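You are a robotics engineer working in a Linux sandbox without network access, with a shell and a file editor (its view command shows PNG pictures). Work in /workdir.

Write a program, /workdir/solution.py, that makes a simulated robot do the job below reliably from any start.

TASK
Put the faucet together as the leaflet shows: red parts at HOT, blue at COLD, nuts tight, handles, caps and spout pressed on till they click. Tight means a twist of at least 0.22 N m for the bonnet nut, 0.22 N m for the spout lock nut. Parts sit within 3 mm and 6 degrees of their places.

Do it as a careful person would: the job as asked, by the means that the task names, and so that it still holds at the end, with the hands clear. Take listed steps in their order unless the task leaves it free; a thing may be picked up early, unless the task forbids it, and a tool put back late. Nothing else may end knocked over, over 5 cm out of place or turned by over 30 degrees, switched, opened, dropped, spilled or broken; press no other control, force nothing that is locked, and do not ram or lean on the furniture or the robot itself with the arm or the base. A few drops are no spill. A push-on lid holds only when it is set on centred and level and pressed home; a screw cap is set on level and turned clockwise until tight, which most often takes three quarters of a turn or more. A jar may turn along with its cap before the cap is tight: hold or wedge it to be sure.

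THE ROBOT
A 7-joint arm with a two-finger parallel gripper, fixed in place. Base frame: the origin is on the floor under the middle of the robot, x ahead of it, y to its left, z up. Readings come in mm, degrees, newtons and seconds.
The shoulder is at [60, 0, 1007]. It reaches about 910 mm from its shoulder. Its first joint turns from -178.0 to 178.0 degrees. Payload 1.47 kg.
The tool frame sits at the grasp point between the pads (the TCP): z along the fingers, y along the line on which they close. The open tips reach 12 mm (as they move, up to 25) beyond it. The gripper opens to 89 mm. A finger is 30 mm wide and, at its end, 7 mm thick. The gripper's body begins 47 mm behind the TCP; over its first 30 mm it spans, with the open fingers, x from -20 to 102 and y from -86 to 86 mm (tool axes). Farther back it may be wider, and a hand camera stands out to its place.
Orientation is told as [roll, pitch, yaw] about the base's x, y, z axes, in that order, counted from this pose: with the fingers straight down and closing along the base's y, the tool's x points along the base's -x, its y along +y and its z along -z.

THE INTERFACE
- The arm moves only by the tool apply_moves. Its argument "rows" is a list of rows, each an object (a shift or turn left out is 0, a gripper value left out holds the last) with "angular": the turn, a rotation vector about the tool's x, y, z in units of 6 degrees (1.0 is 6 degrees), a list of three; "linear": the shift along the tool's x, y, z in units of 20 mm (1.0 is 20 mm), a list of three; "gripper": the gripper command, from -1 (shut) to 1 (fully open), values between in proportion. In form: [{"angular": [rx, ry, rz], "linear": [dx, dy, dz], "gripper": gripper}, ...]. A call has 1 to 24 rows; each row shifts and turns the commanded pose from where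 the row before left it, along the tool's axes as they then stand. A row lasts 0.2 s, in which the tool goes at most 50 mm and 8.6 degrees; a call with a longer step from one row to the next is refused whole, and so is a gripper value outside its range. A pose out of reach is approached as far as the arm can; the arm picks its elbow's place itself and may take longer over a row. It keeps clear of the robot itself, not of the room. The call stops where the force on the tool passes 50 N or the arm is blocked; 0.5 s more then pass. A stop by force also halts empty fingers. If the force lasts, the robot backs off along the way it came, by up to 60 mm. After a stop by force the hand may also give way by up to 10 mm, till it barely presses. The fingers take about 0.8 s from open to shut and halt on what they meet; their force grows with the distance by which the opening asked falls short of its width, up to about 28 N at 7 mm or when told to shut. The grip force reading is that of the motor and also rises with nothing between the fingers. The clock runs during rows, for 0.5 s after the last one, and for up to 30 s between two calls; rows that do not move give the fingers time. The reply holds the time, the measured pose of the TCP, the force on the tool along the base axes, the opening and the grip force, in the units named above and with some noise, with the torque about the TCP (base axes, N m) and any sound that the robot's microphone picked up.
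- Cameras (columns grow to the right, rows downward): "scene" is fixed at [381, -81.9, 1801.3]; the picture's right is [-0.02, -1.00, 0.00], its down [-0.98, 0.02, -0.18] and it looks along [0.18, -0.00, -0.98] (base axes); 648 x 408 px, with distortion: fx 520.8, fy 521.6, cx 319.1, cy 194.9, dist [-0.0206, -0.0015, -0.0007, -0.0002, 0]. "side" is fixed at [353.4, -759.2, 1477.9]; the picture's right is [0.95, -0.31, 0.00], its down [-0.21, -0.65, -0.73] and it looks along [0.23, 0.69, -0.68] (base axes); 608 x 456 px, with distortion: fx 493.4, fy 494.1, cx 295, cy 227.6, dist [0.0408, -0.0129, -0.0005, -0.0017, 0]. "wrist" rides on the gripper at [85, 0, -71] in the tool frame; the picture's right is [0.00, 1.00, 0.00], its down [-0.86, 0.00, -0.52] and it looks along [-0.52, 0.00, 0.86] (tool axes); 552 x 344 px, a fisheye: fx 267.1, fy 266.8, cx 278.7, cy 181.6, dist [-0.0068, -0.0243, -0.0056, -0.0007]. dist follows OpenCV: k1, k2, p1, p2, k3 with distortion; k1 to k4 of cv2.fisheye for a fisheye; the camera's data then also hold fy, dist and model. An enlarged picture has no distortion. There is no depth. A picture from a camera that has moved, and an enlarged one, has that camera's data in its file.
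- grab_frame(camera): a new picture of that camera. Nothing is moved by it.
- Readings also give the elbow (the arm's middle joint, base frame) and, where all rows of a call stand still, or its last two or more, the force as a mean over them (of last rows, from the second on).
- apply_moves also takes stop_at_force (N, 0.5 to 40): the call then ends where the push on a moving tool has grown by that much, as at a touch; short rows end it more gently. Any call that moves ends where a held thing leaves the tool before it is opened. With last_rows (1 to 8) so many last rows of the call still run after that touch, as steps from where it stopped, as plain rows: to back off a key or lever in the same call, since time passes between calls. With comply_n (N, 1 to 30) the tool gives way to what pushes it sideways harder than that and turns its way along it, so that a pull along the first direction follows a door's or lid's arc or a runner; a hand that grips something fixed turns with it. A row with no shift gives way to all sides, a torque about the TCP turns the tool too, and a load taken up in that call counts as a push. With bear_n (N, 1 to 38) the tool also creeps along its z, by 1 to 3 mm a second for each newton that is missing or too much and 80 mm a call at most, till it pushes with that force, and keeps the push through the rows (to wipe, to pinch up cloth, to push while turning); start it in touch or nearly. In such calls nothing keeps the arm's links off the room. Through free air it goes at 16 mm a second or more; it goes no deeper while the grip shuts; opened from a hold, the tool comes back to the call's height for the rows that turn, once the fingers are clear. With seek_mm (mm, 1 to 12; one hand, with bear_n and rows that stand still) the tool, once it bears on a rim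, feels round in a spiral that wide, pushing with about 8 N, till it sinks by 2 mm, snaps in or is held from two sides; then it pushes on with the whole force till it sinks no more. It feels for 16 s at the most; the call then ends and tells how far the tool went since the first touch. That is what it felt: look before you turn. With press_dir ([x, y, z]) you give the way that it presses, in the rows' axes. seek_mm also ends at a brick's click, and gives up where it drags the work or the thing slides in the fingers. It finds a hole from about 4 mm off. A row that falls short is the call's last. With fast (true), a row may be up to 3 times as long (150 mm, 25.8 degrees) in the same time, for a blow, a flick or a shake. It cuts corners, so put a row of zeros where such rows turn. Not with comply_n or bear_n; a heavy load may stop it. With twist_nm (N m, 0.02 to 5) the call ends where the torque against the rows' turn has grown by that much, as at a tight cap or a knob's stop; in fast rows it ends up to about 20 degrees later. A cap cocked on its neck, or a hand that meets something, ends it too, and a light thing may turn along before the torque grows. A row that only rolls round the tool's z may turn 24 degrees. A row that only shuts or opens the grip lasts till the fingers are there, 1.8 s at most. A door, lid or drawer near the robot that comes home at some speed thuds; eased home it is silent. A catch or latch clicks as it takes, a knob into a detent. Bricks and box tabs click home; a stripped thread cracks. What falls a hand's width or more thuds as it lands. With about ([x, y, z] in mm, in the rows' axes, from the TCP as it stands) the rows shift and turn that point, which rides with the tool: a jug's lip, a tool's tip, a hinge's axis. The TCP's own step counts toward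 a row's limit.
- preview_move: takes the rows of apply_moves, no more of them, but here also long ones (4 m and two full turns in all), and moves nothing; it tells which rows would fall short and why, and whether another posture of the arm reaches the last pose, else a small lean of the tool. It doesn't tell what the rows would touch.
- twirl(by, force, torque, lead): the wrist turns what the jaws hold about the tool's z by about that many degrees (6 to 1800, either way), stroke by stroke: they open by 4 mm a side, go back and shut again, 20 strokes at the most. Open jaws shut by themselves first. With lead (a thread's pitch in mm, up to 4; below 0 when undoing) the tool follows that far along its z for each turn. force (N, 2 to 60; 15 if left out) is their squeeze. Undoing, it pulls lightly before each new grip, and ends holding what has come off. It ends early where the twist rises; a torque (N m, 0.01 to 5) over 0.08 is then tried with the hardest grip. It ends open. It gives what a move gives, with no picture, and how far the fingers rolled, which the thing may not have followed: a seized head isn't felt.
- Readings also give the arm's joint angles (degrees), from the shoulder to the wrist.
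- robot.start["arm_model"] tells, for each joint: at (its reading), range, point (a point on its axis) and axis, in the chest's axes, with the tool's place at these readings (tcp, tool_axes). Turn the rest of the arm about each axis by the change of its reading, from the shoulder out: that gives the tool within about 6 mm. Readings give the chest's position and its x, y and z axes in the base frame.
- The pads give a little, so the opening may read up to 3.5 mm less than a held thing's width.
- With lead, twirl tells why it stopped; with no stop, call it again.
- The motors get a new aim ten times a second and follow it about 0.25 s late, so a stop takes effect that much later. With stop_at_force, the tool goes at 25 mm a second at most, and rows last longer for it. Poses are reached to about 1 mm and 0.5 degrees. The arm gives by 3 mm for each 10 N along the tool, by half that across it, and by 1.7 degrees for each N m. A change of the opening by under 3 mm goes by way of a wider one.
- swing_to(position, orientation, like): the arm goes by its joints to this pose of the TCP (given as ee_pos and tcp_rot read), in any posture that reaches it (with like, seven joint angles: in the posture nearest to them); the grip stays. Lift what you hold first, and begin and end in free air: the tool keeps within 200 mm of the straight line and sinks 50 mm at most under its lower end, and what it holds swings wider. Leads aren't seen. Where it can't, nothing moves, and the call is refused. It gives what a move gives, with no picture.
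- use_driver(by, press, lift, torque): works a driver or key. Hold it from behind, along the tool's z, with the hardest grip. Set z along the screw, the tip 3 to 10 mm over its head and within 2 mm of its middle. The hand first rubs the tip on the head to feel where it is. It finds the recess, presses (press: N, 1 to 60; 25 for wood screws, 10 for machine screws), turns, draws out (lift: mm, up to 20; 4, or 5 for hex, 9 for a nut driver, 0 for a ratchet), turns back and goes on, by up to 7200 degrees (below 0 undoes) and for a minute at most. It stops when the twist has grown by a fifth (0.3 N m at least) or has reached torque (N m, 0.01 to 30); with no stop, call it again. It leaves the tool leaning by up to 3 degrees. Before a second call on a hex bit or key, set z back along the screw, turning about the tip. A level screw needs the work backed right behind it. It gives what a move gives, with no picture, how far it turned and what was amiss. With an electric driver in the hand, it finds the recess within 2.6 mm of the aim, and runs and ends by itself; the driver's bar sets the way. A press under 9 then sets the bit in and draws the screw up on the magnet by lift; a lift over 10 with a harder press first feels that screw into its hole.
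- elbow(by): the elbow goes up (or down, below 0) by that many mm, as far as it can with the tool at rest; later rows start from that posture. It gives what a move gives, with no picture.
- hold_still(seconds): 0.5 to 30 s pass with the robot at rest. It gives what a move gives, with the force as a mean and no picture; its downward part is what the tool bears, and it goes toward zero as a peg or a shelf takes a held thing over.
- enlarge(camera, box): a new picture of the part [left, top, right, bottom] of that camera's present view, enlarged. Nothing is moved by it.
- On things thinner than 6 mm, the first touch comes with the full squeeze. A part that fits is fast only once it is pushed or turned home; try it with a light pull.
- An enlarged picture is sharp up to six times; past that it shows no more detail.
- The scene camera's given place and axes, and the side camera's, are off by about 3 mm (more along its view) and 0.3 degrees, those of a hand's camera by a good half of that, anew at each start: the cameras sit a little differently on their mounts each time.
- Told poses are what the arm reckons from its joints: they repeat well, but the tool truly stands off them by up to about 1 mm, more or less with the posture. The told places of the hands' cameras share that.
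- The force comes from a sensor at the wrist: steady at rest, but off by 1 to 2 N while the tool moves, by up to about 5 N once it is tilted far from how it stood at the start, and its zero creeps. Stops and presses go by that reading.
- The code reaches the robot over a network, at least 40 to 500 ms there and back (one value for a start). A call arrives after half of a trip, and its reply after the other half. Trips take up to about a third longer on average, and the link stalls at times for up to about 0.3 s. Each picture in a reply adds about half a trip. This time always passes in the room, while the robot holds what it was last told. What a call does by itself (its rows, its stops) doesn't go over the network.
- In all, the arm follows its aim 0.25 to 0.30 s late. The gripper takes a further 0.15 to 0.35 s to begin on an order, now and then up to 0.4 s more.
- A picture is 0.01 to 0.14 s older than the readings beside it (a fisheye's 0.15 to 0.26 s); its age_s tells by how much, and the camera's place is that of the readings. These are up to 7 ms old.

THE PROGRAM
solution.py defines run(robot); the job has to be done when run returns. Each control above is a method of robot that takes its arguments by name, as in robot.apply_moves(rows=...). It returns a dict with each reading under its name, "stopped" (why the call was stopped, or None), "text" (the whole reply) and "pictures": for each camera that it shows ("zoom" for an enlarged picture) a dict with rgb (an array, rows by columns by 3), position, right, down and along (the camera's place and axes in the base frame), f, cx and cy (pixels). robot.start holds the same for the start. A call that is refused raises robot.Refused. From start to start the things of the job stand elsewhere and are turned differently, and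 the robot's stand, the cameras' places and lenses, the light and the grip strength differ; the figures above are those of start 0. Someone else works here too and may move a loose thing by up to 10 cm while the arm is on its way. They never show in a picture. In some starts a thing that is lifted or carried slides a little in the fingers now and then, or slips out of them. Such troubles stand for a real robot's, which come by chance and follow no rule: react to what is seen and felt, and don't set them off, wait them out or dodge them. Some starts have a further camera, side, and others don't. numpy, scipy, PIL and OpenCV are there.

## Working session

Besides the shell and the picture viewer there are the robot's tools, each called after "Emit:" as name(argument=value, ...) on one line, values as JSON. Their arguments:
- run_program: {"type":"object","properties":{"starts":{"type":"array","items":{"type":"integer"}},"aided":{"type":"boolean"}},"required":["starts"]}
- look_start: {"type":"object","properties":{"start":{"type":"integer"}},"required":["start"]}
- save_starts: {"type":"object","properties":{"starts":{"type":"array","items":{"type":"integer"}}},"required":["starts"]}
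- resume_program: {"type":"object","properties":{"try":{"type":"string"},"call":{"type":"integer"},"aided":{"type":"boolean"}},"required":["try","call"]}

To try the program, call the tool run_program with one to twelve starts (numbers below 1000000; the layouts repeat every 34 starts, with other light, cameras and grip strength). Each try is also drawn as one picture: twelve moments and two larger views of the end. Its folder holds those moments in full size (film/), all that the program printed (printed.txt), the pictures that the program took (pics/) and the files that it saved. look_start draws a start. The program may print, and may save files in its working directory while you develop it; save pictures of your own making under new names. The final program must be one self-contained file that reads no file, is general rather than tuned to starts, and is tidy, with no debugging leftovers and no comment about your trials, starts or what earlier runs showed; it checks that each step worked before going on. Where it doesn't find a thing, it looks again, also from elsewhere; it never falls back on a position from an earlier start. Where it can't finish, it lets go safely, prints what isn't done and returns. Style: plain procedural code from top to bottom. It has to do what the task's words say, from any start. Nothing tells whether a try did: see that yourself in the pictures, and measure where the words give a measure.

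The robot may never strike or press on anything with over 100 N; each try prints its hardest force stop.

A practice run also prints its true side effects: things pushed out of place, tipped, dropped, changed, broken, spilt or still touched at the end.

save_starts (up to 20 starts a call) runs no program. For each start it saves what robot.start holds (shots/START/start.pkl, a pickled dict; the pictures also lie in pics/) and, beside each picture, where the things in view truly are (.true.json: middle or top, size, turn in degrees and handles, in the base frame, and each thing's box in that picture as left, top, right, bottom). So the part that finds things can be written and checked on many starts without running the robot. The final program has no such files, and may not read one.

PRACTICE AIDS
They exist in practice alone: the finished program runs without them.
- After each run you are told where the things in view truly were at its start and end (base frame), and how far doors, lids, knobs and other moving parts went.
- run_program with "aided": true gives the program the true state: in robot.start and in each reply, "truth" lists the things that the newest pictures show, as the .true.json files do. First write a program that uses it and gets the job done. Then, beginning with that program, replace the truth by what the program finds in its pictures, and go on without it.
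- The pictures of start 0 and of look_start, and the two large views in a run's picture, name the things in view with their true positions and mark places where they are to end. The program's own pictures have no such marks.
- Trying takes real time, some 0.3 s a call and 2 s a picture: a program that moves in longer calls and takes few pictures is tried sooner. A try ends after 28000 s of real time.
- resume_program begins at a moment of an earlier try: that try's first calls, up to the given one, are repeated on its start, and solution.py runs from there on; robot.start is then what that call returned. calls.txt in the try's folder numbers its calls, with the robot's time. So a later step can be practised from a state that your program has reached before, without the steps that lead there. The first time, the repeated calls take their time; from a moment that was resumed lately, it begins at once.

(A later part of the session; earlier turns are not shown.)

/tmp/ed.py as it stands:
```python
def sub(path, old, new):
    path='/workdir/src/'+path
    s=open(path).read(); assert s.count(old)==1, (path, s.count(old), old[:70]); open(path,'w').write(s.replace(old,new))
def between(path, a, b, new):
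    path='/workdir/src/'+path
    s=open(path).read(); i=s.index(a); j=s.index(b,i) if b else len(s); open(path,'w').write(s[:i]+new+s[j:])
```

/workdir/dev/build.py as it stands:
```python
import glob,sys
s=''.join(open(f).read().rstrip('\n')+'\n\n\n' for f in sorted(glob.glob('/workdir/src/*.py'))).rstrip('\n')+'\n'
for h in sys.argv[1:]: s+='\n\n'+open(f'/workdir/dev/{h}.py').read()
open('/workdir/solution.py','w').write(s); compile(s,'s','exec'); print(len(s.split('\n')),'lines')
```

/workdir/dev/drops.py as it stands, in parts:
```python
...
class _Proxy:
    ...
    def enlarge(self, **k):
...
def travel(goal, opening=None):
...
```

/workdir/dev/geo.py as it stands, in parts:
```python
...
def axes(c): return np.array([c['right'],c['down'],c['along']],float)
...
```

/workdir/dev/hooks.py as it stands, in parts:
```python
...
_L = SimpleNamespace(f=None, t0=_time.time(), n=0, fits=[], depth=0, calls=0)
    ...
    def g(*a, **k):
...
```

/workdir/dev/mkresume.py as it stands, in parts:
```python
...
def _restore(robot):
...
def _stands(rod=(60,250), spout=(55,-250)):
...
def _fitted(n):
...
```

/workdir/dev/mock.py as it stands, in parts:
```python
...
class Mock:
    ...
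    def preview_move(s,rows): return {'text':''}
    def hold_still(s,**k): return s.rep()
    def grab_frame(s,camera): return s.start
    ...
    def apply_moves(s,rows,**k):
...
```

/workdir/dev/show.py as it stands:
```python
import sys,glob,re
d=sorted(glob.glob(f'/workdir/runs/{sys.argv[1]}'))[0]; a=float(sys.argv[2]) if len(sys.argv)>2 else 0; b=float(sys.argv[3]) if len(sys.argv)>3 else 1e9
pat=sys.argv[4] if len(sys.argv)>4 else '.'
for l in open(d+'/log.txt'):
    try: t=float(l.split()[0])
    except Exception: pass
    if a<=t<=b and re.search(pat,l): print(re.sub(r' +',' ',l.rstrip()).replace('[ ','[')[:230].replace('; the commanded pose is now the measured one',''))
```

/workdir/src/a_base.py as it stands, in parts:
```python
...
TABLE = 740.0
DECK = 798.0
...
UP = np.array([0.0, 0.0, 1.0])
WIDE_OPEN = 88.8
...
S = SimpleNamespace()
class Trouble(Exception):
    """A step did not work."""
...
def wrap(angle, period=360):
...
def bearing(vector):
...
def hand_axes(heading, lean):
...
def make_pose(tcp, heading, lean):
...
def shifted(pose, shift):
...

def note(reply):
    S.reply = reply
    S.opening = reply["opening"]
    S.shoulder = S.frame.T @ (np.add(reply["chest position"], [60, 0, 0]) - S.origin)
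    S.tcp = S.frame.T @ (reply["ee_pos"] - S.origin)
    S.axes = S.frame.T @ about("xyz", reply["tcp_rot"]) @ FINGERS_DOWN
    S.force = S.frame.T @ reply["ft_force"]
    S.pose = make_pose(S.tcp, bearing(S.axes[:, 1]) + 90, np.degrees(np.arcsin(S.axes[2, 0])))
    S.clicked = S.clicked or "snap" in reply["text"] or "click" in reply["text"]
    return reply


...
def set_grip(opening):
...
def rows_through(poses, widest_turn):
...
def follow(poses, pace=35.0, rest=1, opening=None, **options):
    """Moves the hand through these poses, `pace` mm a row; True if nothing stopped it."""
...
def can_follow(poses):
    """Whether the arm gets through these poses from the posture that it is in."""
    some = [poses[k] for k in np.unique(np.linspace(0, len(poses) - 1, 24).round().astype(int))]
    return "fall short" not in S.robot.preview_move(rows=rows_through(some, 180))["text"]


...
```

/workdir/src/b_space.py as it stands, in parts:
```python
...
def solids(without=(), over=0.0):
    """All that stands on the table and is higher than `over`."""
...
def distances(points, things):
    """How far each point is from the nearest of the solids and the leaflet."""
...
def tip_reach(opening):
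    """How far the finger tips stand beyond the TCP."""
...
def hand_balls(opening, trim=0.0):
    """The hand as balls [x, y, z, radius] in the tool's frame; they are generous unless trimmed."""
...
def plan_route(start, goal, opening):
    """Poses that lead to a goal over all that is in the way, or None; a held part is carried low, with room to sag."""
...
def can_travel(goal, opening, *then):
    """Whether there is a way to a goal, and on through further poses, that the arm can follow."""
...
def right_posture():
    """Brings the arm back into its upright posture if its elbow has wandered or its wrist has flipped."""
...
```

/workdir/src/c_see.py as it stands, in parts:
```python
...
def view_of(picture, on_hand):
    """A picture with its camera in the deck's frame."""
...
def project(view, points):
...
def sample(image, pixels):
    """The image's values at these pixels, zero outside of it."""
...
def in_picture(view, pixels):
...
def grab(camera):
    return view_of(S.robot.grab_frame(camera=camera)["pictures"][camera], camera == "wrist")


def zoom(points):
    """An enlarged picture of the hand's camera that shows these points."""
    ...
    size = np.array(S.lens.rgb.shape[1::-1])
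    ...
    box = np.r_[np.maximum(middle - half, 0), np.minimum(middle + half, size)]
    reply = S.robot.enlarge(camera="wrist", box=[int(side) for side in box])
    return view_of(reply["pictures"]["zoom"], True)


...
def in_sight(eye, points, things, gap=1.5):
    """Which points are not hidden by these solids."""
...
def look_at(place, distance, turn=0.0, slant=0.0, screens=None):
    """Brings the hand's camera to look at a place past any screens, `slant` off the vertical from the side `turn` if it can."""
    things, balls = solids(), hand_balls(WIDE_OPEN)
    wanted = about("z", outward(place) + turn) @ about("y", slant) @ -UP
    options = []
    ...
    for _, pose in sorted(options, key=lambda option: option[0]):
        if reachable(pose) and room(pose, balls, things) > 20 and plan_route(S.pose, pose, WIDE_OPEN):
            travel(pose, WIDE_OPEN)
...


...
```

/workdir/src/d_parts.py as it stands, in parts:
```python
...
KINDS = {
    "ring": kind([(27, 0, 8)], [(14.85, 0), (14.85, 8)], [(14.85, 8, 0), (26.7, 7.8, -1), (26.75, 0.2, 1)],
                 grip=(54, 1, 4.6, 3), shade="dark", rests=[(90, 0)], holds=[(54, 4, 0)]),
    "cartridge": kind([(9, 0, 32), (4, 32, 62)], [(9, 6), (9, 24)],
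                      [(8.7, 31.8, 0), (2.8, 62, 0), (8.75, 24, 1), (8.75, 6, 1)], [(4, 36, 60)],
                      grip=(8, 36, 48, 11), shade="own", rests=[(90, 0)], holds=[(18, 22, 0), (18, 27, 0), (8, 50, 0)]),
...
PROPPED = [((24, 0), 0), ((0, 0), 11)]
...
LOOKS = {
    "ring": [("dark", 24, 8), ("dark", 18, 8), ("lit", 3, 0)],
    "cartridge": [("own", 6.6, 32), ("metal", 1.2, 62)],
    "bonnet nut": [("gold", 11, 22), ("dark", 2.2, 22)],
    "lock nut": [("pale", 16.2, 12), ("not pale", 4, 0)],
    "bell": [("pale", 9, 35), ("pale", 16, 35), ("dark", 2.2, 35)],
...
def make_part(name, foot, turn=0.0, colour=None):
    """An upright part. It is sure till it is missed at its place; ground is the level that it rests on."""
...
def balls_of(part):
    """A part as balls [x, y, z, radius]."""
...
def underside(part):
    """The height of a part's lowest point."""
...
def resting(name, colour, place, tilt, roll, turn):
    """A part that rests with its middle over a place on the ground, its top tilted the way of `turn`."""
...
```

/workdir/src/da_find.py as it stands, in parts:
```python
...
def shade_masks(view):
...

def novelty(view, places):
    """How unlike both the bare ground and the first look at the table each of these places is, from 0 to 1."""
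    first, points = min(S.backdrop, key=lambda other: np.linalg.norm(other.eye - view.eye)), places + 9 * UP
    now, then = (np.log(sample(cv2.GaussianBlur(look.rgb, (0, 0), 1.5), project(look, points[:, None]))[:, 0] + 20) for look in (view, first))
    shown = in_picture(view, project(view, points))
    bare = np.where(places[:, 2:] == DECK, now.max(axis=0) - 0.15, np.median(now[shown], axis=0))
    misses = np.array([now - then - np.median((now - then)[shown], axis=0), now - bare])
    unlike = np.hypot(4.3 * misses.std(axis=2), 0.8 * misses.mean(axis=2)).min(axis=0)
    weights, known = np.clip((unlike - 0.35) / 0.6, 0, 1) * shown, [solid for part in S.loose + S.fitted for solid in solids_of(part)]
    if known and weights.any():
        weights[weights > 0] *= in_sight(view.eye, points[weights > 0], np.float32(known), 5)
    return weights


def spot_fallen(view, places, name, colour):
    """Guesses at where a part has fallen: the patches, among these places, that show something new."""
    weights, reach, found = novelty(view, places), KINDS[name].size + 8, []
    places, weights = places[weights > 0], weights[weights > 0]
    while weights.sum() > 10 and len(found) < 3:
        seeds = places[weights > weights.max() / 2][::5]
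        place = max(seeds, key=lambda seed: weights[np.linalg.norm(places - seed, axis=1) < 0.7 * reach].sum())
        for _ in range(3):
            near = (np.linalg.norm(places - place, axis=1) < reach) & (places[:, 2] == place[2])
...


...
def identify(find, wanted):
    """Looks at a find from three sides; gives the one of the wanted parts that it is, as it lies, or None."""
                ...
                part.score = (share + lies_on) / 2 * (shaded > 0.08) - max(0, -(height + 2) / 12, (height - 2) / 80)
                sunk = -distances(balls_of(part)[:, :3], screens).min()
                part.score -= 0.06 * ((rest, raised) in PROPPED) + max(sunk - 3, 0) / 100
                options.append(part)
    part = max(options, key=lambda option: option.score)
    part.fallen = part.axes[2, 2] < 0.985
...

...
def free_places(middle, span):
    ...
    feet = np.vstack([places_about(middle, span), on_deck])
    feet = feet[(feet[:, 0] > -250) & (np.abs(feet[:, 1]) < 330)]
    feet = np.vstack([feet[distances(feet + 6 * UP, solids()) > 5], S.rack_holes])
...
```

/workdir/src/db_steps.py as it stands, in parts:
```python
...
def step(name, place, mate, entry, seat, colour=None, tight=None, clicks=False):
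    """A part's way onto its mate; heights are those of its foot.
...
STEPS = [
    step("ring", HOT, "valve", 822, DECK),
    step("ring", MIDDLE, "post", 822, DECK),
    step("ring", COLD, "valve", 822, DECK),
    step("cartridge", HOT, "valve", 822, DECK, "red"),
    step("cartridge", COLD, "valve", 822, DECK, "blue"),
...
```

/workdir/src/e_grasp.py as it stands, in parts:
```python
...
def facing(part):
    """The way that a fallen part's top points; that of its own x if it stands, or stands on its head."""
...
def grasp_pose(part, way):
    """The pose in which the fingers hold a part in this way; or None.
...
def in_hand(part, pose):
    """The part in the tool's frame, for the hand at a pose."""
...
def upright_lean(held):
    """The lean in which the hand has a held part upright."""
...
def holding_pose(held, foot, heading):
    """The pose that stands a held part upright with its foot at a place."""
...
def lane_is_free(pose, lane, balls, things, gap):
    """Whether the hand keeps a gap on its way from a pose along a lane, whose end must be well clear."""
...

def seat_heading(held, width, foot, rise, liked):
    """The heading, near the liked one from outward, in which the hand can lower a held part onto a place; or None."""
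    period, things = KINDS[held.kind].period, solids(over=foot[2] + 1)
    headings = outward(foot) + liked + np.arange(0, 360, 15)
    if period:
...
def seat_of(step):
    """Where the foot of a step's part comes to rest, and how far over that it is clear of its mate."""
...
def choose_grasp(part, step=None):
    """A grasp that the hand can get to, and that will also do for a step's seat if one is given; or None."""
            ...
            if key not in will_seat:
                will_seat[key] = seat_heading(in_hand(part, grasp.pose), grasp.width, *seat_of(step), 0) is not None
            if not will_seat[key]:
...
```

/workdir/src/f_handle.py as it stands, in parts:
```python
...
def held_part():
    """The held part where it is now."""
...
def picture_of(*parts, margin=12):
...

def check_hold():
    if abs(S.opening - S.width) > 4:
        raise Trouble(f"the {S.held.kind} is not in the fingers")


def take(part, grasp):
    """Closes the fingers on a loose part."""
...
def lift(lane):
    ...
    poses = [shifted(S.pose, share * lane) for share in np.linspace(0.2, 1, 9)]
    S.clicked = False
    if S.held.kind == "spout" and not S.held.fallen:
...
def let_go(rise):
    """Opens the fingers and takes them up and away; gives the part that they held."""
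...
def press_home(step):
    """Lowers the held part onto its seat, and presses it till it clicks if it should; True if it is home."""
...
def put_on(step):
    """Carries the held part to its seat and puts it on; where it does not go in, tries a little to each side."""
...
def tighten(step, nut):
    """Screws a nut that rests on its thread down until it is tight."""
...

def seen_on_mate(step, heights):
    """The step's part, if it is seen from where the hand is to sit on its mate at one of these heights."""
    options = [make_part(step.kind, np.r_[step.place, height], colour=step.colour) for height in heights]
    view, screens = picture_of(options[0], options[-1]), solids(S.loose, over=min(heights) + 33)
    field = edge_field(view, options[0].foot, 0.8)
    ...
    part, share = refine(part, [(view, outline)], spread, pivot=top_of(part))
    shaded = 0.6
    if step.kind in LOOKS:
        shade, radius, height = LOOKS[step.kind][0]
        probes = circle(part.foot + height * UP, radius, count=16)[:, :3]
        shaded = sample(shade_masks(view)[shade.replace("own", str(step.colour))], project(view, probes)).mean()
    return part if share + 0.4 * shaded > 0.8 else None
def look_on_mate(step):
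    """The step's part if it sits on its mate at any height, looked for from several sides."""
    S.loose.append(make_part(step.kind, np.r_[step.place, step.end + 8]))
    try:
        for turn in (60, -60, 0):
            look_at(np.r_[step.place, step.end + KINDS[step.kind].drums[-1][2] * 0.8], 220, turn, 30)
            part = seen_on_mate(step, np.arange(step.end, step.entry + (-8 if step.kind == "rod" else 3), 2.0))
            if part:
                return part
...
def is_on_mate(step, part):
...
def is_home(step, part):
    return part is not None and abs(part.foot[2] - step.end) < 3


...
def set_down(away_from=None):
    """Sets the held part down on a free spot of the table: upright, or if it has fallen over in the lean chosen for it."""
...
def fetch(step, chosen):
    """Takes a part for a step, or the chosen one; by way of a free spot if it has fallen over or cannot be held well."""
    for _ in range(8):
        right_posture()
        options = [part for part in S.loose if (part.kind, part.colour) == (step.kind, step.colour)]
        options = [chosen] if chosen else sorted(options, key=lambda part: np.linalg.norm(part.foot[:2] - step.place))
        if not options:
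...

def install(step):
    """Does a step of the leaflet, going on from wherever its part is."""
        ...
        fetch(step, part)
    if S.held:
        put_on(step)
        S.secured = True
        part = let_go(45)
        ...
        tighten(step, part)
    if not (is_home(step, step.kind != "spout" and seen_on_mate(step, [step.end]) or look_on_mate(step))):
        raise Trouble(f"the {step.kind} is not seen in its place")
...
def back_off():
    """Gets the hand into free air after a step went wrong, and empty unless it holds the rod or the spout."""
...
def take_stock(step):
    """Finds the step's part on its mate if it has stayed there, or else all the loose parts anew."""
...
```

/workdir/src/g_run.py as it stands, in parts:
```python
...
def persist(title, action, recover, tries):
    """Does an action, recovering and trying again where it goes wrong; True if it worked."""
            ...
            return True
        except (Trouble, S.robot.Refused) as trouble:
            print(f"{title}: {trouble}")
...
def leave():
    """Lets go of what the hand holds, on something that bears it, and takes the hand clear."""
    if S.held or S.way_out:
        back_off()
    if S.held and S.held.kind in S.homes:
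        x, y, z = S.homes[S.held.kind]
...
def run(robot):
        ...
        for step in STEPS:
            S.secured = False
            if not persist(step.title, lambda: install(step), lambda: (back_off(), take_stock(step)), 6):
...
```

```bash
cd /workdir; cat > /tmp/e1.py <<'E'
exec(open('/tmp/ed.py').read())
sub('a_base.py','''def note(reply):
    S.reply = reply
''','''def listen(reply):
    """Keeps track of whether the last thing heard was a part clicking home or popping loose."""
    home, loose = max(reply["text"].rfind("snap"), reply["text"].rfind("click")), reply["text"].rfind("pop")
    if home != loose:
        S.clicked = home > loose
    return reply


def note(reply):
    S.reply = listen(reply)
''')
sub('a_base.py','''    S.clicked = S.clicked or "snap" in reply["text"] or "click" in reply["text"]
''','')
sub('a_base.py','not in S.robot.preview_move(rows=rows_through(some, 180))["text"]','not in listen(S.robot.preview_move(rows=rows_through(some, 180)))["text"]')
sub('c_see.py','view_of(S.robot.grab_frame(camera=camera)["pictures"]','view_of(listen(S.robot.grab_frame(camera=camera))["pictures"]')
sub('c_see.py','reply = S.robot.enlarge(camera="wrist", box=[int(side) for side in box])','reply = listen(S.robot.enlarge(camera="wrist", box=[int(side) for side in box]))')
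sub('c_see.py','''    things, balls = solids(), hand_balls(WIDE_OPEN)
    wanted =''','''    right_posture()
    things, balls = solids(), hand_balls(WIDE_OPEN)
    wanted =''')
sub('c_see.py','> 20 and plan_route(S.pose, pose, WIDE_OPEN):','> 20 and can_travel(pose, WIDE_OPEN):')
between('da_find.py','def novelty','def spot_fallen','''def novelty(view, places):
    """How unlike both the bare ground and the first looks at the table each of these places is, from 0 to 1."""
    points = places + 9 * UP

    def colours(look):
        pixels = project(look, points)
        return np.log(sample(cv2.GaussianBlur(look.rgb, (0, 0), 1.5), pixels[:, None])[:, 0] + 20), in_picture(look, pixels)

    now, shown = colours(view)
    misses = [now - np.where(places[:, 2:] == DECK, now.max(axis=0) - 0.15, np.median(now[shown], axis=0))]
    for first in sorted(S.backdrop, key=lambda first: np.linalg.norm(first.eye - view.eye))[:2]:
        then, both = colours(first)
        if (both & shown).any():
            misses.append(np.where(both[:, None], now - then - np.median((now - then)[both & shown], axis=0), misses[0]))
    unlike = np.hypot(4.3 * np.std(misses, axis=2), 0.8 * np.mean(misses, axis=2)).min(axis=0)
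    weights = np.clip((unlike - 0.35) / 0.6, 0, 1) * shown * (places[:, 0] > -250) * (np.abs(places[:, 1]) < 330)
    if weights.any():
        weights[weights > 0] *= in_sight(view.eye, points[weights > 0], solids(), 4)
    return weights


''')
sub('da_find.py','(feet[:, 0] > -250) & (np.abs(feet[:, 1]) < 330)','(feet[:, 0] > -275) & (np.abs(feet[:, 1]) < 350)')
sub('da_find.py','''                sunk = -distances(balls_of(part)[:, :3], screens).min()
                part.score -= 0.06 * ((rest, raised) in PROPPED) + max(sunk - 3, 0) / 100
''','''                sunk = -distances(balls_of(part)[:, :3], screens).min()
                hidden = 1 - np.mean([in_sight(view.eye, balls_of(part)[:, :3], screens, 0) for view, _ in looks])
                part.score -= 0.06 * ((rest, raised) in PROPPED) + max(sunk - 3, 0) / 100 + max(hidden - 0.3, 0) / 3
''')
sub('f_handle.py','''        check_hold()
        raise Trouble(f"the {S.held.kind} could not be lifted")
''','''        check_hold()
        stuck, S.held = S.held, None
        raise Trouble(f"the {stuck.kind} could not be lifted")
''')
sub('f_handle.py','''def seen_on_mate(step, heights):
    """The step's part, if it is seen from where the hand is to sit on its mate at one of these heights."""
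    options = [make_part(step.kind, np.r_[step.place, height], colour=step.colour) for height in heights]
''','''def hold_down(step):
    """Keeps a part that popped loose pressed home with the finger tips until it stays; True if it does."""
    over = make_pose(np.r_[step.place, step.end + KINDS[step.kind].length + 12] - tip_reach(0) * S.axes[:, 2], *S.pose[3:])
    S.way_out = [shifted(over, 30 * UP)]
    travel(S.way_out[0], 0)
    for _ in range(12):
        follow([over], 6, stop_at_force=8)
        note(S.robot.apply_moves(rows=[{}] * 12, bear_n=11, press_dir=(-S.axes[2]).tolist()))
        pressed_home = S.clicked
        if pressed_home:
            note(S.robot.hold_still(seconds=30))
        follow(S.way_out, 8, 3)
        if S.clicked or not pressed_home:
            break
    set_grip(WIDE_OPEN / 2)
    S.way_out = []
    return S.clicked


def seen_on_mate(step, heights, turns=(0,)):
    """The step's part, if it is seen from where the hand is to sit on its mate at one of these heights and turns."""
    options = [make_part(step.kind, np.r_[step.place, height], turn, step.colour) for height, turn in product(heights, turns)]
''')
sub('f_handle.py','view, screens = picture_of(options[0], options[-1]), solids(S.loose, over=min(heights) + 33)',
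 'view, screens = picture_of(options[0], options[len(turns) // 2], options[-1]), solids(S.loose, over=min(heights) + 33)\n    screens = screens[np.hypot(*(screens[:, :2] - step.place).T) > 1] if step.kind == "spout" else screens')
sub('f_handle.py','''    shaded = 0.6
    if step.kind in LOOKS:
''','''    shaded = 0.6
    if step.kind == "spout":
        shaded -= sample(shade_masks(view)["gold"], project(view, np.linspace(part.foot + 5 * UP, [*step.place, step.top], 9))).mean()
    if step.kind in LOOKS:
''')
sub('f_handle.py','''            part = seen_on_mate(step, np.arange(step.end, step.entry + (-8 if step.kind == "rod" else 3), 2.0))
''','''            part = seen_on_mate(step, np.arange(step.end, step.entry + (3 if step.kind in LOOKS else -8), 2.0), turns)
''')
sub('f_handle.py','''    S.loose.append(make_part(step.kind, np.r_[step.place, step.end + 8]))
    try:''','''    turns = {"handle": range(-42, 43, 7), "spout": range(-64, 65, 4)}.get(step.kind, (0,))
    S.loose.append(make_part(step.kind, np.r_[step.place, step.end + 8]))
    try:''')
sub('f_handle.py','''    return part is not None and abs(part.foot[2] - step.end) < 3
''','''    period = KINDS[step.kind].period
    return part is not None and abs(part.foot[2] - step.end) < 3 and (not period or abs(wrap(facing(part), period)) < 6)
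''')
between('f_handle.py','def install','    if not (is_home(step, step.kind !=','''def turn_home(step, spout):
    """Takes the spout that sits loosely on its post by its bend, turns it to the front and presses it on."""
    grasp = choose_grasp(spout, step)
    if grasp is None:
        raise Trouble("there is no room to take the spout")
    take(spout, grasp)
    foot = np.r_[step.place, spout.foot[2] + 1]
    follow([holding_pose(S.held, foot, heading) for heading in np.linspace(wrap(S.pose[3]), 0, 16)], stop_at_force=15)
    S.way_out = [holding_pose(S.held, foot + 45 * UP, 0)]
    if not press_home(step):
        raise Trouble("the spout did not click")


def install(step):
    """Does a step of the leaflet, going on from wherever its part is."""
    part = next((part for part in S.loose if is_on_mate(step, part)), None)
    if not S.held and not (part and (step.tight or (is_home(step, part) and (S.clicked or not step.clicks)))):
        fetch(step, part)
    if S.held and S.held.fallen and step.kind == "spout":
        put_on(SimpleNamespace(**{**vars(step), "clicks": False}))
        part = let_go(70)
        S.loose[-1] = make_part("spout", np.r_[step.place, step.end], bearing(part.axes[:, 0]))
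        turn_home(step, S.loose[-1])
    elif S.held:
        put_on(step)
    if S.held:
        part = let_go(45)
    if step.tight:
        tighten(step, part)
    if step.clicks and not (S.clicked or (step.kind != "spout" and hold_down(step))):
        raise Trouble(f"the {step.kind} does not stay clicked")
''')
sub('g_run.py','S.secured = False','S.clicked = False')
sub('g_run.py','''    if S.held:
        set_down()
    right_posture()''','''    if S.held and not persist("setting it down", set_down, back_off, 1):
        follow([shifted(S.pose, (TABLE - underside(held_part())) * UP)], 5, stop_at_force=4)
        let_go(66)
    right_posture()''')
sub('g_run.py','''    if S.held or S.way_out:
        back_off()
''','''    if S.held or S.way_out:
        persist("backing off", back_off, None, 1)
''')
sub('g_run.py','except (Trouble, S.robot.Refused) as trouble:','except (Trouble, S.robot.Refused, ValueError, cv2.error) as trouble:')
E
python3 /tmp/e1.py; python3 dev/build.py; cat dev/mock.py | head -30; cat > /tmp/t.py <<'E'
exec(open('/workdir/dev/mock.py').read())
S.loose=[]; S.fitted=[make_part(s.kind, np.r_[s.place, s.end], colour=s.colour) for s in STEPS[:16]]
st=STEPS[16]; seat,rise=seat_of(st)
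for sh in ((-673,175),(-673,78),(-624,179),(-572,28),(-573,227),(-523,125)):
    S.shoulder=np.array([*sh,1007.]); S.pose=home(); S.held=None
    for roll in (90,-90):
        p=resting('spout',None,np.array([-150,0,740.]),92,roll,0); out=[]
        for d in range(0,76,15):
            ok=''
            for lean in (61,54,47,40,33):
                way=SimpleNamespace(turn=180,lean=lean,side=-6,depth=7,width=28,height=52,offset=0); held=in_hand(p,grasp_pose(p,way))
                h0=wrap(-bearing(hand_axes(0, upright_lean(held)) @ held.axes[:, 0])); h=h0+np.sign(h0)*d
                ok+='+' if lane_is_free(holding_pose(held,seat,h),rise*UP,hand_balls(36),solids(over=829),2.5) else '-'
            q=make_part('spout',seat,np.sign(h0)*d); S.loose=[q]; g=choose_grasp(q,st); S.loose=[]
            out.append(f'{d}:{ok}{g.lean if g else "xx"}')
        print(sh,round(h0),' '.join(out))
E
python3 /tmp/t.py
```

```text
1843 lines
import sys,pickle,time,glob; sys.path.insert(0,'/workdir/dev')
import geo
for f in sorted(glob.glob('/workdir/src/*.py')): exec(open(f).read())
np.set_printoptions(suppress=True,linewidth=200,precision=1)
NAMES={'base ring':'ring','red cartridge':'cartridge','blue cartridge':'cartridge','tall trim bell':'bell','low spout collar':'collar','bonnet nut':'bonnet nut','cross handle':'handle','red index cap':'cap','blue index cap':'cap','spout lock nut':'lock nut','lift rod':'rod'}
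class Mock:
    def __init__(s,i):
        s.start=pickle.load(open(f'/workdir/shots/{i}/start.pkl','rb')); s.p=np.array(s.start['ee_pos']); s.R=about('xyz',s.start['tcp_rot'])@FINGERS_DOWN; s.o=88.8; s.rows=0
    def rep(s): return {'opening':s.o,'chest position':[0,0,1007],'ee_pos':s.p.copy(),'tcp_rot':Rotation.from_matrix(s.R@FINGERS_DOWN).as_euler('xyz',degrees=True),'text':'','stopped':None,'ft_force':np.zeros(3),'joint angles':[0,0,0,100,0,70,0]}
    def preview_move(s,rows): return {'text':''}
    def hold_still(s,**k): return s.rep()
    def grab_frame(s,camera): return s.start
    def swing_to(s,position,orientation,like): s.p=np.array(position); s.R=about('xyz',orientation)@FINGERS_DOWN; return s.rep()
    def apply_moves(s,rows,**k):
        for r in rows:
            s.rows+=1; l=np.array(r.get('linear',[0,0,0]))*20; a=np.array(r.get('angular',[0,0,0]))*6
            assert np.linalg.norm(l)<=50 and np.linalg.norm(a)<=8.6
            s.p=s.p+s.R@l; s.R=s.R@Rotation.from_rotvec(a,degrees=True).as_matrix()
            if 'gripper' in r: s.o=(r['gripper']+1)*44.4
        return s.rep()
def setup(i):
    m=Mock(i); begin(m); o,yaw,R=geo.deckframe(i); move_frame(o,np.degrees(yaw))
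    swing(make_pose(np.array([-150, 0, 1080.0]), outward(np.zeros(3)), 10))
    L=[]
    for t in geo.alltruth(i):
        if t['name'] in NAMES:
            c=S.frame.T@(np.array(t['centre'])-S.origin)
            L.append(make_part(NAMES[t['name']],[c[0],c[1],744 if t['name']=='lift rod' else 740],t['yaw']-bearing(S.frame[:,0]),t['name'].split()[0] if t['name'].split()[0] in('red','blue') else None))
    L.append(make_part('spout',[55,-250,748])); S.loose=L; x,y=60,250
    S.stands=[block(x - 130, x + 19, y - 22.5, y + 22.5, 763), block(x - 17, x + 18, y - 17, y + 17, 791),column((55,-250),24,748),column((55,-250),9,771)]Traceback (most recent call last):
  File "/tmp/t.py", line 11, in <module>
    way=SimpleNamespace(turn=180,lean=lean,side=-6,depth=7,width=28,height=52,offset=0); held=in_hand(p,grasp_pose(p,way))
                                                                                                        ~~~~~~~~~~^^^^^^^
  File "<string>", line 16, in grasp_pose
AttributeError: 'types.SimpleNamespace' object has no attribute 'off_centre'
```

```bash
cd /workdir; sed -i 's/^S.loose=\[\]; S.fitted/setup(0); S.loose=[]; S.fitted/' /tmp/t.py; python3 /tmp/t.py
```

```text
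(-673, 175) 90 0:++---24 15:++++-xx 30:+++++xx 45:+++++xx 60:-----xx 75:-----xx
(-673, 175) -90 0:-----24 15:-----xx 30:+++++xx 45:+++++xx 60:+++++xx 75:+++++xx
(-673, 78) 90 0:++---24 15:++++-xx 30:+++++xx 45:+++++xx 60:+++++xx 75:-----xx
(-673, 78) -90 0:-----24 15:++++-xx 30:+++++xx 45:+++++xx 60:+++++xx 75:+++++xx
(-624, 179) 90 0:++---24 15:++++-xx 30:+++++xx 45:+++++xx 60:-----xx 75:-----xx
(-624, 179) -90 0:-----24 15:++++-xx 30:+++++xx 45:+++++xx 60:+++++xx 75:+++++xx
(-572, 28) 90 0:++---24 15:++++-xx 30:+++++xx 45:+++++xx 60:+++++xx 75:-----xx
(-572, 28) -90 0:++---24 15:++++-xx 30:+++++xx 45:+++++xx 60:+++++xx 75:-----xx
(-573, 227) 90 0:++---24 15:++++-xx 30:+++++xx 45:+++++xx 60:-----xx 75:-----xx
(-573, 227) -90 0:+----24 15:++++-xx 30:+++++xx 45:+++++xx 60:+++++xx 75:+++++xx
(-523, 125) 90 0:++---24 15:++++-xx 30:+++++xx 45:+++++xx 60:-----xx 75:-----xx
(-523, 125) -90 0:++---24 15:++++-xx 30:+++++xx 45:+++++xx 60:+++++xx 75:+++++xx
```

```bash
cd /workdir; cat > /tmp/e2.py <<'E'
exec(open('/tmp/ed.py').read())
sub('e_grasp.py','''def seat_heading(held, width, foot, rise, liked):
    """The heading, near the liked one from outward, in which the hand can lower a held part onto a place; or None."""
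    period, things = KINDS[held.kind].period, solids(over=foot[2] + 1)
''','''def seat_heading(held, width, foot, rise, liked=0, without=()):
    """The heading, near the liked one from outward, in which the hand can lower a held part onto a place; or None.

    A spout that is held from the side goes on turned, which keeps the hand off the handles.
    """
    period, things = KINDS[held.kind].period, solids(without, over=foot[2] + 1)
''')
sub('e_grasp.py','''@ held.axes[:, 0])
    poses =''','''@ held.axes[:, 0])
    if held.kind == "spout" and held.fallen:
        headings = headings + 34 * np.sign(wrap(headings))
    poses =''')
sub('e_grasp.py','*seat_of(step), 0) is not None','*seat_of(step), without=[part]) is not None')
E
python3 /tmp/e2.py; sed -i 's/range(0,76,15)/(0,26,34,42)/' /tmp/t.py; python3 /tmp/t.py; grep -n " 1300\.[0-9] s" runs/038_start68/calls.txt; cat dev/drops.py | head -50
```

```text
(-673, 175) 90 0:++---24 26:+++++24 34:+++++24 42:+++++24
(-673, 175) -90 0:-----24 26:+++++24 34:+++++24 42:+++++24
(-673, 78) 90 0:++---24 26:+++++24 34:+++++24 42:+++++24
(-673, 78) -90 0:-----24 26:+++++24 34:+++++24 42:+++++24
(-624, 179) 90 0:++---24 26:+++++24 34:+++++24 42:+++++24
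(-624, 179) -90 0:-----24 26:+++++24 34:+++++24 42:+++++24
(-572, 28) 90 0:++---24 26:+++++24 34:+++++24 42:+++++24
(-572, 28) -90 0:++---24 26:+++++24 34:+++++24 42:+++++24
(-573, 227) 90 0:++---24 26:+++++24 34:+++++24 42:+++++24
(-573, 227) -90 0:+----24 26:+++++24 34:+++++24 42:+++++24
(-523, 125) 90 0:++---24 26:+++++24 34:+++++24 42:+++++24
(-523, 125) -90 0:++---24 26:+++++24 34:+++++24 42:+++++24
478:478 1300.0 s enlarge
_D = SimpleNamespace(rng=None, due=False, truth=[], done=set())
class _Proxy:
    def __init__(self, robot): self.r = robot
    def __getattr__(self, n): return getattr(self.r, n)
    def enlarge(self, **k):
        r = self.r.enlarge(**k); _D.truth = r.get('truth') or []; return r
def _near(place):
    ts = [(np.linalg.norm((S.frame.T @ (np.array(t['centre']) - S.origin) - place)[:2]), k) for k, t in enumerate(_D.truth)]
    if not ts: return None
    t = _D.truth[min(ts)[1]]
    return f"{t['name']} {S.frame.T @ (np.array(t['centre']) - S.origin)} tilt {t['tilt']}"
_wrap('identify', after=lambda r, m, find, w: _log('   TRUE', _near(middle_of(r or find))))
_begin = begin
def begin(robot):
    _begin(_Proxy(robot)); _D.rng = np.random.default_rng(int(abs(robot.start['pictures']['scene']['position'][0]) * 100))
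_put_on, _travel = put_on, travel
def put_on(step):
    _D.due = step.title not in _D.done and _D.rng.random() < _RATE.get(step.kind, 0.3); _D.done.add(step.title)
    try: _put_on(step)
    finally: _D.due = False
def travel(goal, opening=None):
    if not (_D.due and S.held): return _travel(goal, opening)
    _D.due = False
    start, route = S.pose, plan_route(S.pose, goal, S.opening)
    ok = [k + 1 for k, p in enumerate(route) for f in [p[:3] + hand_axes(*p[3:]) @ S.held.foot] if -195 < f[0] and abs(f[1]) < 265 and (f[2] < 800 or S.held.kind not in LOOKS or _D.rng.random() < 0.1)]
    if not ok: return _travel(goal, opening)
    k = ok[int(len(ok) * _D.rng.random() * 0.8)]
    follow(route[:k], 22, 0)
    balls = np.vstack([hand_balls(S.width + 12), balls_of(S.held)])
    if _D.rng.random() < 0.9 and S.held.kind in LOOKS:
        p = S.pose + [0, 0, 0, 0, _D.rng.uniform(35, 55)]; p[2] = max(p[2], clear_height(p, balls, solids(), 8))
        p[4] = min(p[4], 60); p[2] = max(p[2], clear_height(p, balls, solids(), 8))
        if reachable(p): follow([np.r_[p[:3], S.pose[3:]], p])
    _log('DROP', S.held.kind, held_part().foot, 'lean', S.pose[4].round())
    set_grip(S.opening + 8); send([{}] * 2); set_grip(0)
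    S.way_out = []
    raise Trouble("the arm was stopped on its way")
_RATE = {'ring': 0.0, 'rod': 0.6, 'spout': 0.6, 'cartridge': 0.4, 'cap': 0.4, 'bonnet nut': 0.1, 'lock nut': 0.2, 'collar': 0.1}
```

```bash
cd /workdir; cat > /tmp/body.py <<'E'
def run(robot):
    _restore(robot); _stands(); _fitted(16); S.off_centre=[-1.0]
    S.homes={'rod':np.array([60,250,744.]),'spout':np.array([55,-250,748.])}
    p=resting('spout',None,np.array([-134.8,-191,740.]),92,90,122)
    S.loose=[identify(p,[('spout',None)])]
    step=STEPS[16]
    print(persist(step.title, lambda: install(step), lambda: (back_off(), take_stock(step)), 2))
    leave()
    look_at(np.array([-40,0,900.]),260,90,40); print([t for t in robot.enlarge(camera='wrist',box=[100,50,450,300]).get('truth',[]) if 'faucet spout' in t['name']])
    _pickle.dump(dict(fits=_L.fits, origin=S.origin, frame=S.frame), open('fits.pkl', 'wb'))
E
python3 dev/mkresume.py 038_start68 /tmp/body.py; python3 dev/build.py hooks resumed
```

```text
1949 lines
```

Emit:
resume_program(try="038_start68", call=478)

```text
start 68: the program ran to its end; ended at 1549 s after 154 calls; force stops 0; side effects: none; picture: runs/049_start68/film.png
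truly, at the start (base frame, mm): base ring middle [546.0, 157.0, 744.0], turned 176.0 degrees; base ring middle [531.0, -110.0, 744.0], turned 157.0 degrees; base ring middle [511.0, -378.0, 744.0], turned -83.0 degrees; red cartridge middle [775.0, 166.0, 771.0], turned -51.0 degrees; tall trim bell middle [711.0, 184.0, 757.0], turned 176.0 degrees; blue cartridge middle [597.0, 3.0, 771.0], turned -56.0 degrees; tall trim bell middle [596.0, -370.0, 757.0], turned -165.0 degrees; low spout collar middle [539.0, 75.0, 751.0], turned 132.0 degrees; lift rod middle [775.0, 130.0, 805.0], turned -90.0 degrees; bonnet nut middle [534.0, -4.0, 751.0], turned 22.0 degrees; cross handle middle [644.0, 62.0, 753.0], turned -177.0 degrees; red index cap middle [624.0, -45.0, 747.0], turned -93.0 degrees; bonnet nut middle [515.0, -250.0, 751.0], turned 155.0 degrees; cross handle middle [600.0, -223.0, 753.0], turned -1.0 degrees; blue index cap middle [599.0, -150.0, 747.0], turned -21.0 degrees; spout lock nut middle [615.0, -94.0, 746.0], turned 163.0 degrees
truly, at the end (base frame, mm): base ring middle [715.0, -121.0, 802.0], turned 152.0 degrees; base ring middle [714.0, -19.0, 802.0], turned 168.0 degrees; base ring middle [715.0, -222.0, 802.0], turned -61.0 degrees; red cartridge middle [715.0, -19.0, 829.0], turned -76.0 degrees; tall trim bell middle [715.0, -20.0, 823.0], turned 159.0 degrees; blue cartridge middle [715.0, -222.0, 829.0], turned -75.0 degrees; tall trim bell middle [715.0, -222.0, 823.0], turned -149.0 degrees; low spout collar middle [714.0, -120.0, 817.0], turned 115.0 degrees; lift rod middle [754.0, -121.0, 813.0], turned -110.0 degrees; bonnet nut middle [715.0, -19.0, 823.0], turned -2.0 degrees; cross handle middle [715.0, -19.0,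 859.0], turned 179.0 degrees; red index cap middle [715.0, -19.0, 874.0], turned -90.0 degrees; bonnet nut middle [715.0, -222.0, 823.0], turned 146.0 degrees; cross handle middle [715.0, -222.0, 859.0], turned 0.0 degrees; blue index cap middle [715.0, -222.0, 874.0], turned -99.0 degrees; spout lock nut middle [715.0, -120.0, 812.0], turned 151.0 degrees
spout on the middle post: the spout did not go on
spout on the middle post: the spout is not in the fingers
False
[]
```

```bash
cd /workdir; python3 dev/show.py '049*' 0 1e9 '' | cut -c1-175 | tail -50
```

```text
 1447 fit 56 measure_mate post at [-0.5 -0.5 798. ] d [-0.5 -0.5 0. ] rot [0. 0. 0.] share 1.00 n 52
 1450 settle miss [-0.1 -0.3 3.4 -0.3 -0. ] pose [-11.3 -14.9 917. -123.7 -52.8]
 1451 lower 4 gap 32.8 F [1.5 1.7 -0.1] xy [0.5 0.2]
 1454 fit 57 fitted spout at [-0.5 0. 871.9] d [0.2 0. 0.1] rot [-0.2 -0.2 -0. ] share 0.73 n 81
 1454 fit 58 fitted spout at [1.5 3.1 872.5] d [0.2 0.1 -0.4] rot [-0.1 0.1 -0. ] share 0.71 n 80
 1454 fit 59 fitted spout at [0.1 0.9 872.3] d [0. 0. 0.1] rot [-0.1 -0.4 0. ] share 0.66 n 80
 1454 fit 60 fitted spout at [2.3 4.4 872.9] d [0.4 0.1 -0.5] rot [-0.1 0.8 0. ] share 0.73 n 79
 1454 fit 61 fitted spout at [-1.6 -1.7 873. ] d [0.4 -0. -0.4] rot [0.2 0.2 -0. ] share 0.78 n 82
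 1454 fit 62 measure_mate post at [-0.9 -1. 798. ] d [-0.9 -1. 0. ] rot [0. 0. 0.] share 0.98 n 52
 1461 settle miss [0.5 -0.4 1.2 0.2 -0.3] pose [-11.5 -15.2 917.2 -123.7 -52.6]
 1462 lower 4 gap 32.8 F [2.3 1.8 1. ] xy [0.4 -0.2]
 1465 fit 63 fitted spout at [-0.4 -0.6 871.9] d [0.3 -0.2 -0.7] rot [-0.1 0.9 0. ] share 0.68 n 80
 1465 fit 64 fitted spout at [0. 0.3 872. ] d [0.4 -0.1 -0.6] rot [0. 0.3 0. ] share 0.74 n 80
 1465 fit 65 fitted spout at [1.2 2.2 872.7] d [-0. -0. -0.4] rot [0.1 0.4 0. ] share 0.67 n 79
 1465 fit 66 fitted spout at [1.7 2.9 872.9] d [0.9 -0.1 -1. ] rot [0.1 1.4 0. ] share 0.71 n 76
 1465 fit 67 fitted spout at [-0.9 -1.1 872.6] d [0.1 -0.1 0.2] rot [0.3 -0.2 0. ] share 0.65 n 81
 1465 fit 68 measure_mate post at [-0.4 -0.4 798. ] d [-0.4 -0.4 0. ] rot [0. 0. 0.] share 0.96 n 52
 1471 settle miss [-0.2 0.1 0.7 0.1 -0.3] pose [-10. -12.6 916.8 -123.7 -53.5]
 1472 lower 4 gap 32.3 F [1.4 1.6 0.1] xy [1.7 2.9]
 1475 fit 69 fitted spout at [-0.2 -0.6 872.3] d [-0.4 0.4 -0.1] rot [-0. -0.2 0. ] share 0.75 n 81
 1475 fit 70 fitted spout at [0.6 0.6 871.9] d [0.1 0.4 -0.4] rot [0.1 0.3 -0. ] share 0.72 n 80
 1475 fit 71 fitted spout at [1.6 1.7 871.3] d [0.3 0.2 -0.1] rot [-0.1 -0. -0. ] share 0.76 n 76
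 1475 fit 72 fitted spout at [2.8 3.8 871.9] d [0.4 0.3 -0.9] rot [-0. 1. -0.] share 0.71 n 75
 1475 fit 73 fitted spout at [-0.6 -1.1 870.8] d [0.8 0.4 -0.2] rot [-0.1 0.4 0. ] share 0.70 n 81
 1475 fit 74 measure_mate post at [-0.8 -1. 798. ] d [-0.8 -1. 0. ] rot [0. 0. 0.] share 0.96 n 52
 1482 settle miss [0. -0.5 1.6 0.2 -0.2] pose [-12.8 -17.5 916.5 -123.7 -53.2]
 1483 lower 4 gap 33.2 F [2. 1.7 1.5] xy [-1.6 -2.4]
 1486 fit 75 fitted spout at [-0.3 -1.2 871.7] d [0.8 -0.4 -0.3] rot [-0. 0.2 -0. ] share 0.68 n 81
 1486 fit 76 fitted spout at [-4.9 -7.9 872.7] d [0.6 -0.2 -1.1] rot [-0.2 1.2 0. ] share 0.74 n 84
 1486 fit 77 fitted spout at [-5.7 -9.1 872.9] d [-0.3 -0.3 0.3] rot [-0.2 -0.2 -0. ] share 0.83 n 89
 1486 fit 78 fitted spout at [0.8 0.4 871.6] d [0.6 -0.5 -0.4] rot [0.1 -0. -0. ] share 0.66 n 82
 1486 fit 79 fitted spout at [-6.3 -10. 872.7] d [-0.3 -0.3 -0.1] rot [-0.2 0.3 0. ] share 0.76 n 111
 1486 fit 80 measure_mate post at [-0.5 -1. 798. ] d [-0.5 -1. 0. ] rot [0. 0. 0.] share 1.00 n 52
 1492 settle miss [0.2 -0.1 0.6 -0.2 -0.2] pose [-10.6 -16.7 912.8 -123.7 -64.8]
 1493 lower 4 gap 28.8 F [2. 1.8 -1.1] xy [0.5 -1.4]
 1497 fit 81 fitted spout at [0.1 0.4 871.6] d [0.3 -0. -0.2] rot [-0.1 0.3 -0. ] share 0.79 n 89
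 1497 fit 82 fitted spout at [-0.9 -1.1 871.3] d [-0. -0. 0.3] rot [-0.1 -0.2 0. ] share 0.79 n 118
 1497 fit 83 fitted spout at [0.3 0.9 871.5] d [0.1 0.1 -0.1] rot [0.1 0.3 0. ] share 0.84 n 93
 1497 fit 84 fitted spout at [1.1 2.1 871.9] d [0.3 0.1 -0.5] rot [-0.1 0.7 0. ] share 0.73 n 82
 1497 fit 85 fitted spout at [-1. -1.3 871.2] d [-1. -0.1 1.7] rot [0.2 -1.8 -0. ] share 0.68 n 121
 1497 fit 86 measure_mate post at [-0.9 -1.6 798. ] d [-0.9 -1.6 0. ] rot [0. 0. 0.] share 0.88 n 52
 1501 settle miss [0.1 0.2 1.5 -0.1 0.1] pose [-13.2 -15.8 913. -123.7 -65.1]
 1504 lower 4 gap 16.4 F [5.6 -0.9 -4.3] xy [-1.3 -1.5]
 1509 lower 11 gap 0.9 F [-0.1 -1.1 7.4] xy [-0.9 -1.7]
 1511 lower 3 gap 0.9 F [3.6 -2. -0.2] xy [-1. -1.5]
 1515 pick spout [0. 0. 828.] pose [-14.3 8.2 946.1 -33.7 24. ] side 0 slack 14
 1522 fit 87 look_closely spout at [-1.4 1.1 828. ] d [-0.4 0.1 0. ] rot [0. 0. -0.] share 0.69 n 104
 1530 picked open 20.8 grip 28.1 held [-33. -1.1 114.2] j [30.2, 28.1, -43.6, 100.3, 13.2, 37.0, 18.6]
 1534 ~ ['heard: snap'] F [8.7 7.7 0. ] open 28.1 pose [-11.6 4.6 947.1 -1.4 24.1]
 1535 !! lower Trouble the spout is not in the fingers | pose [-10.3 4.5 946.9 -2.6 24.2] open 28.1
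```

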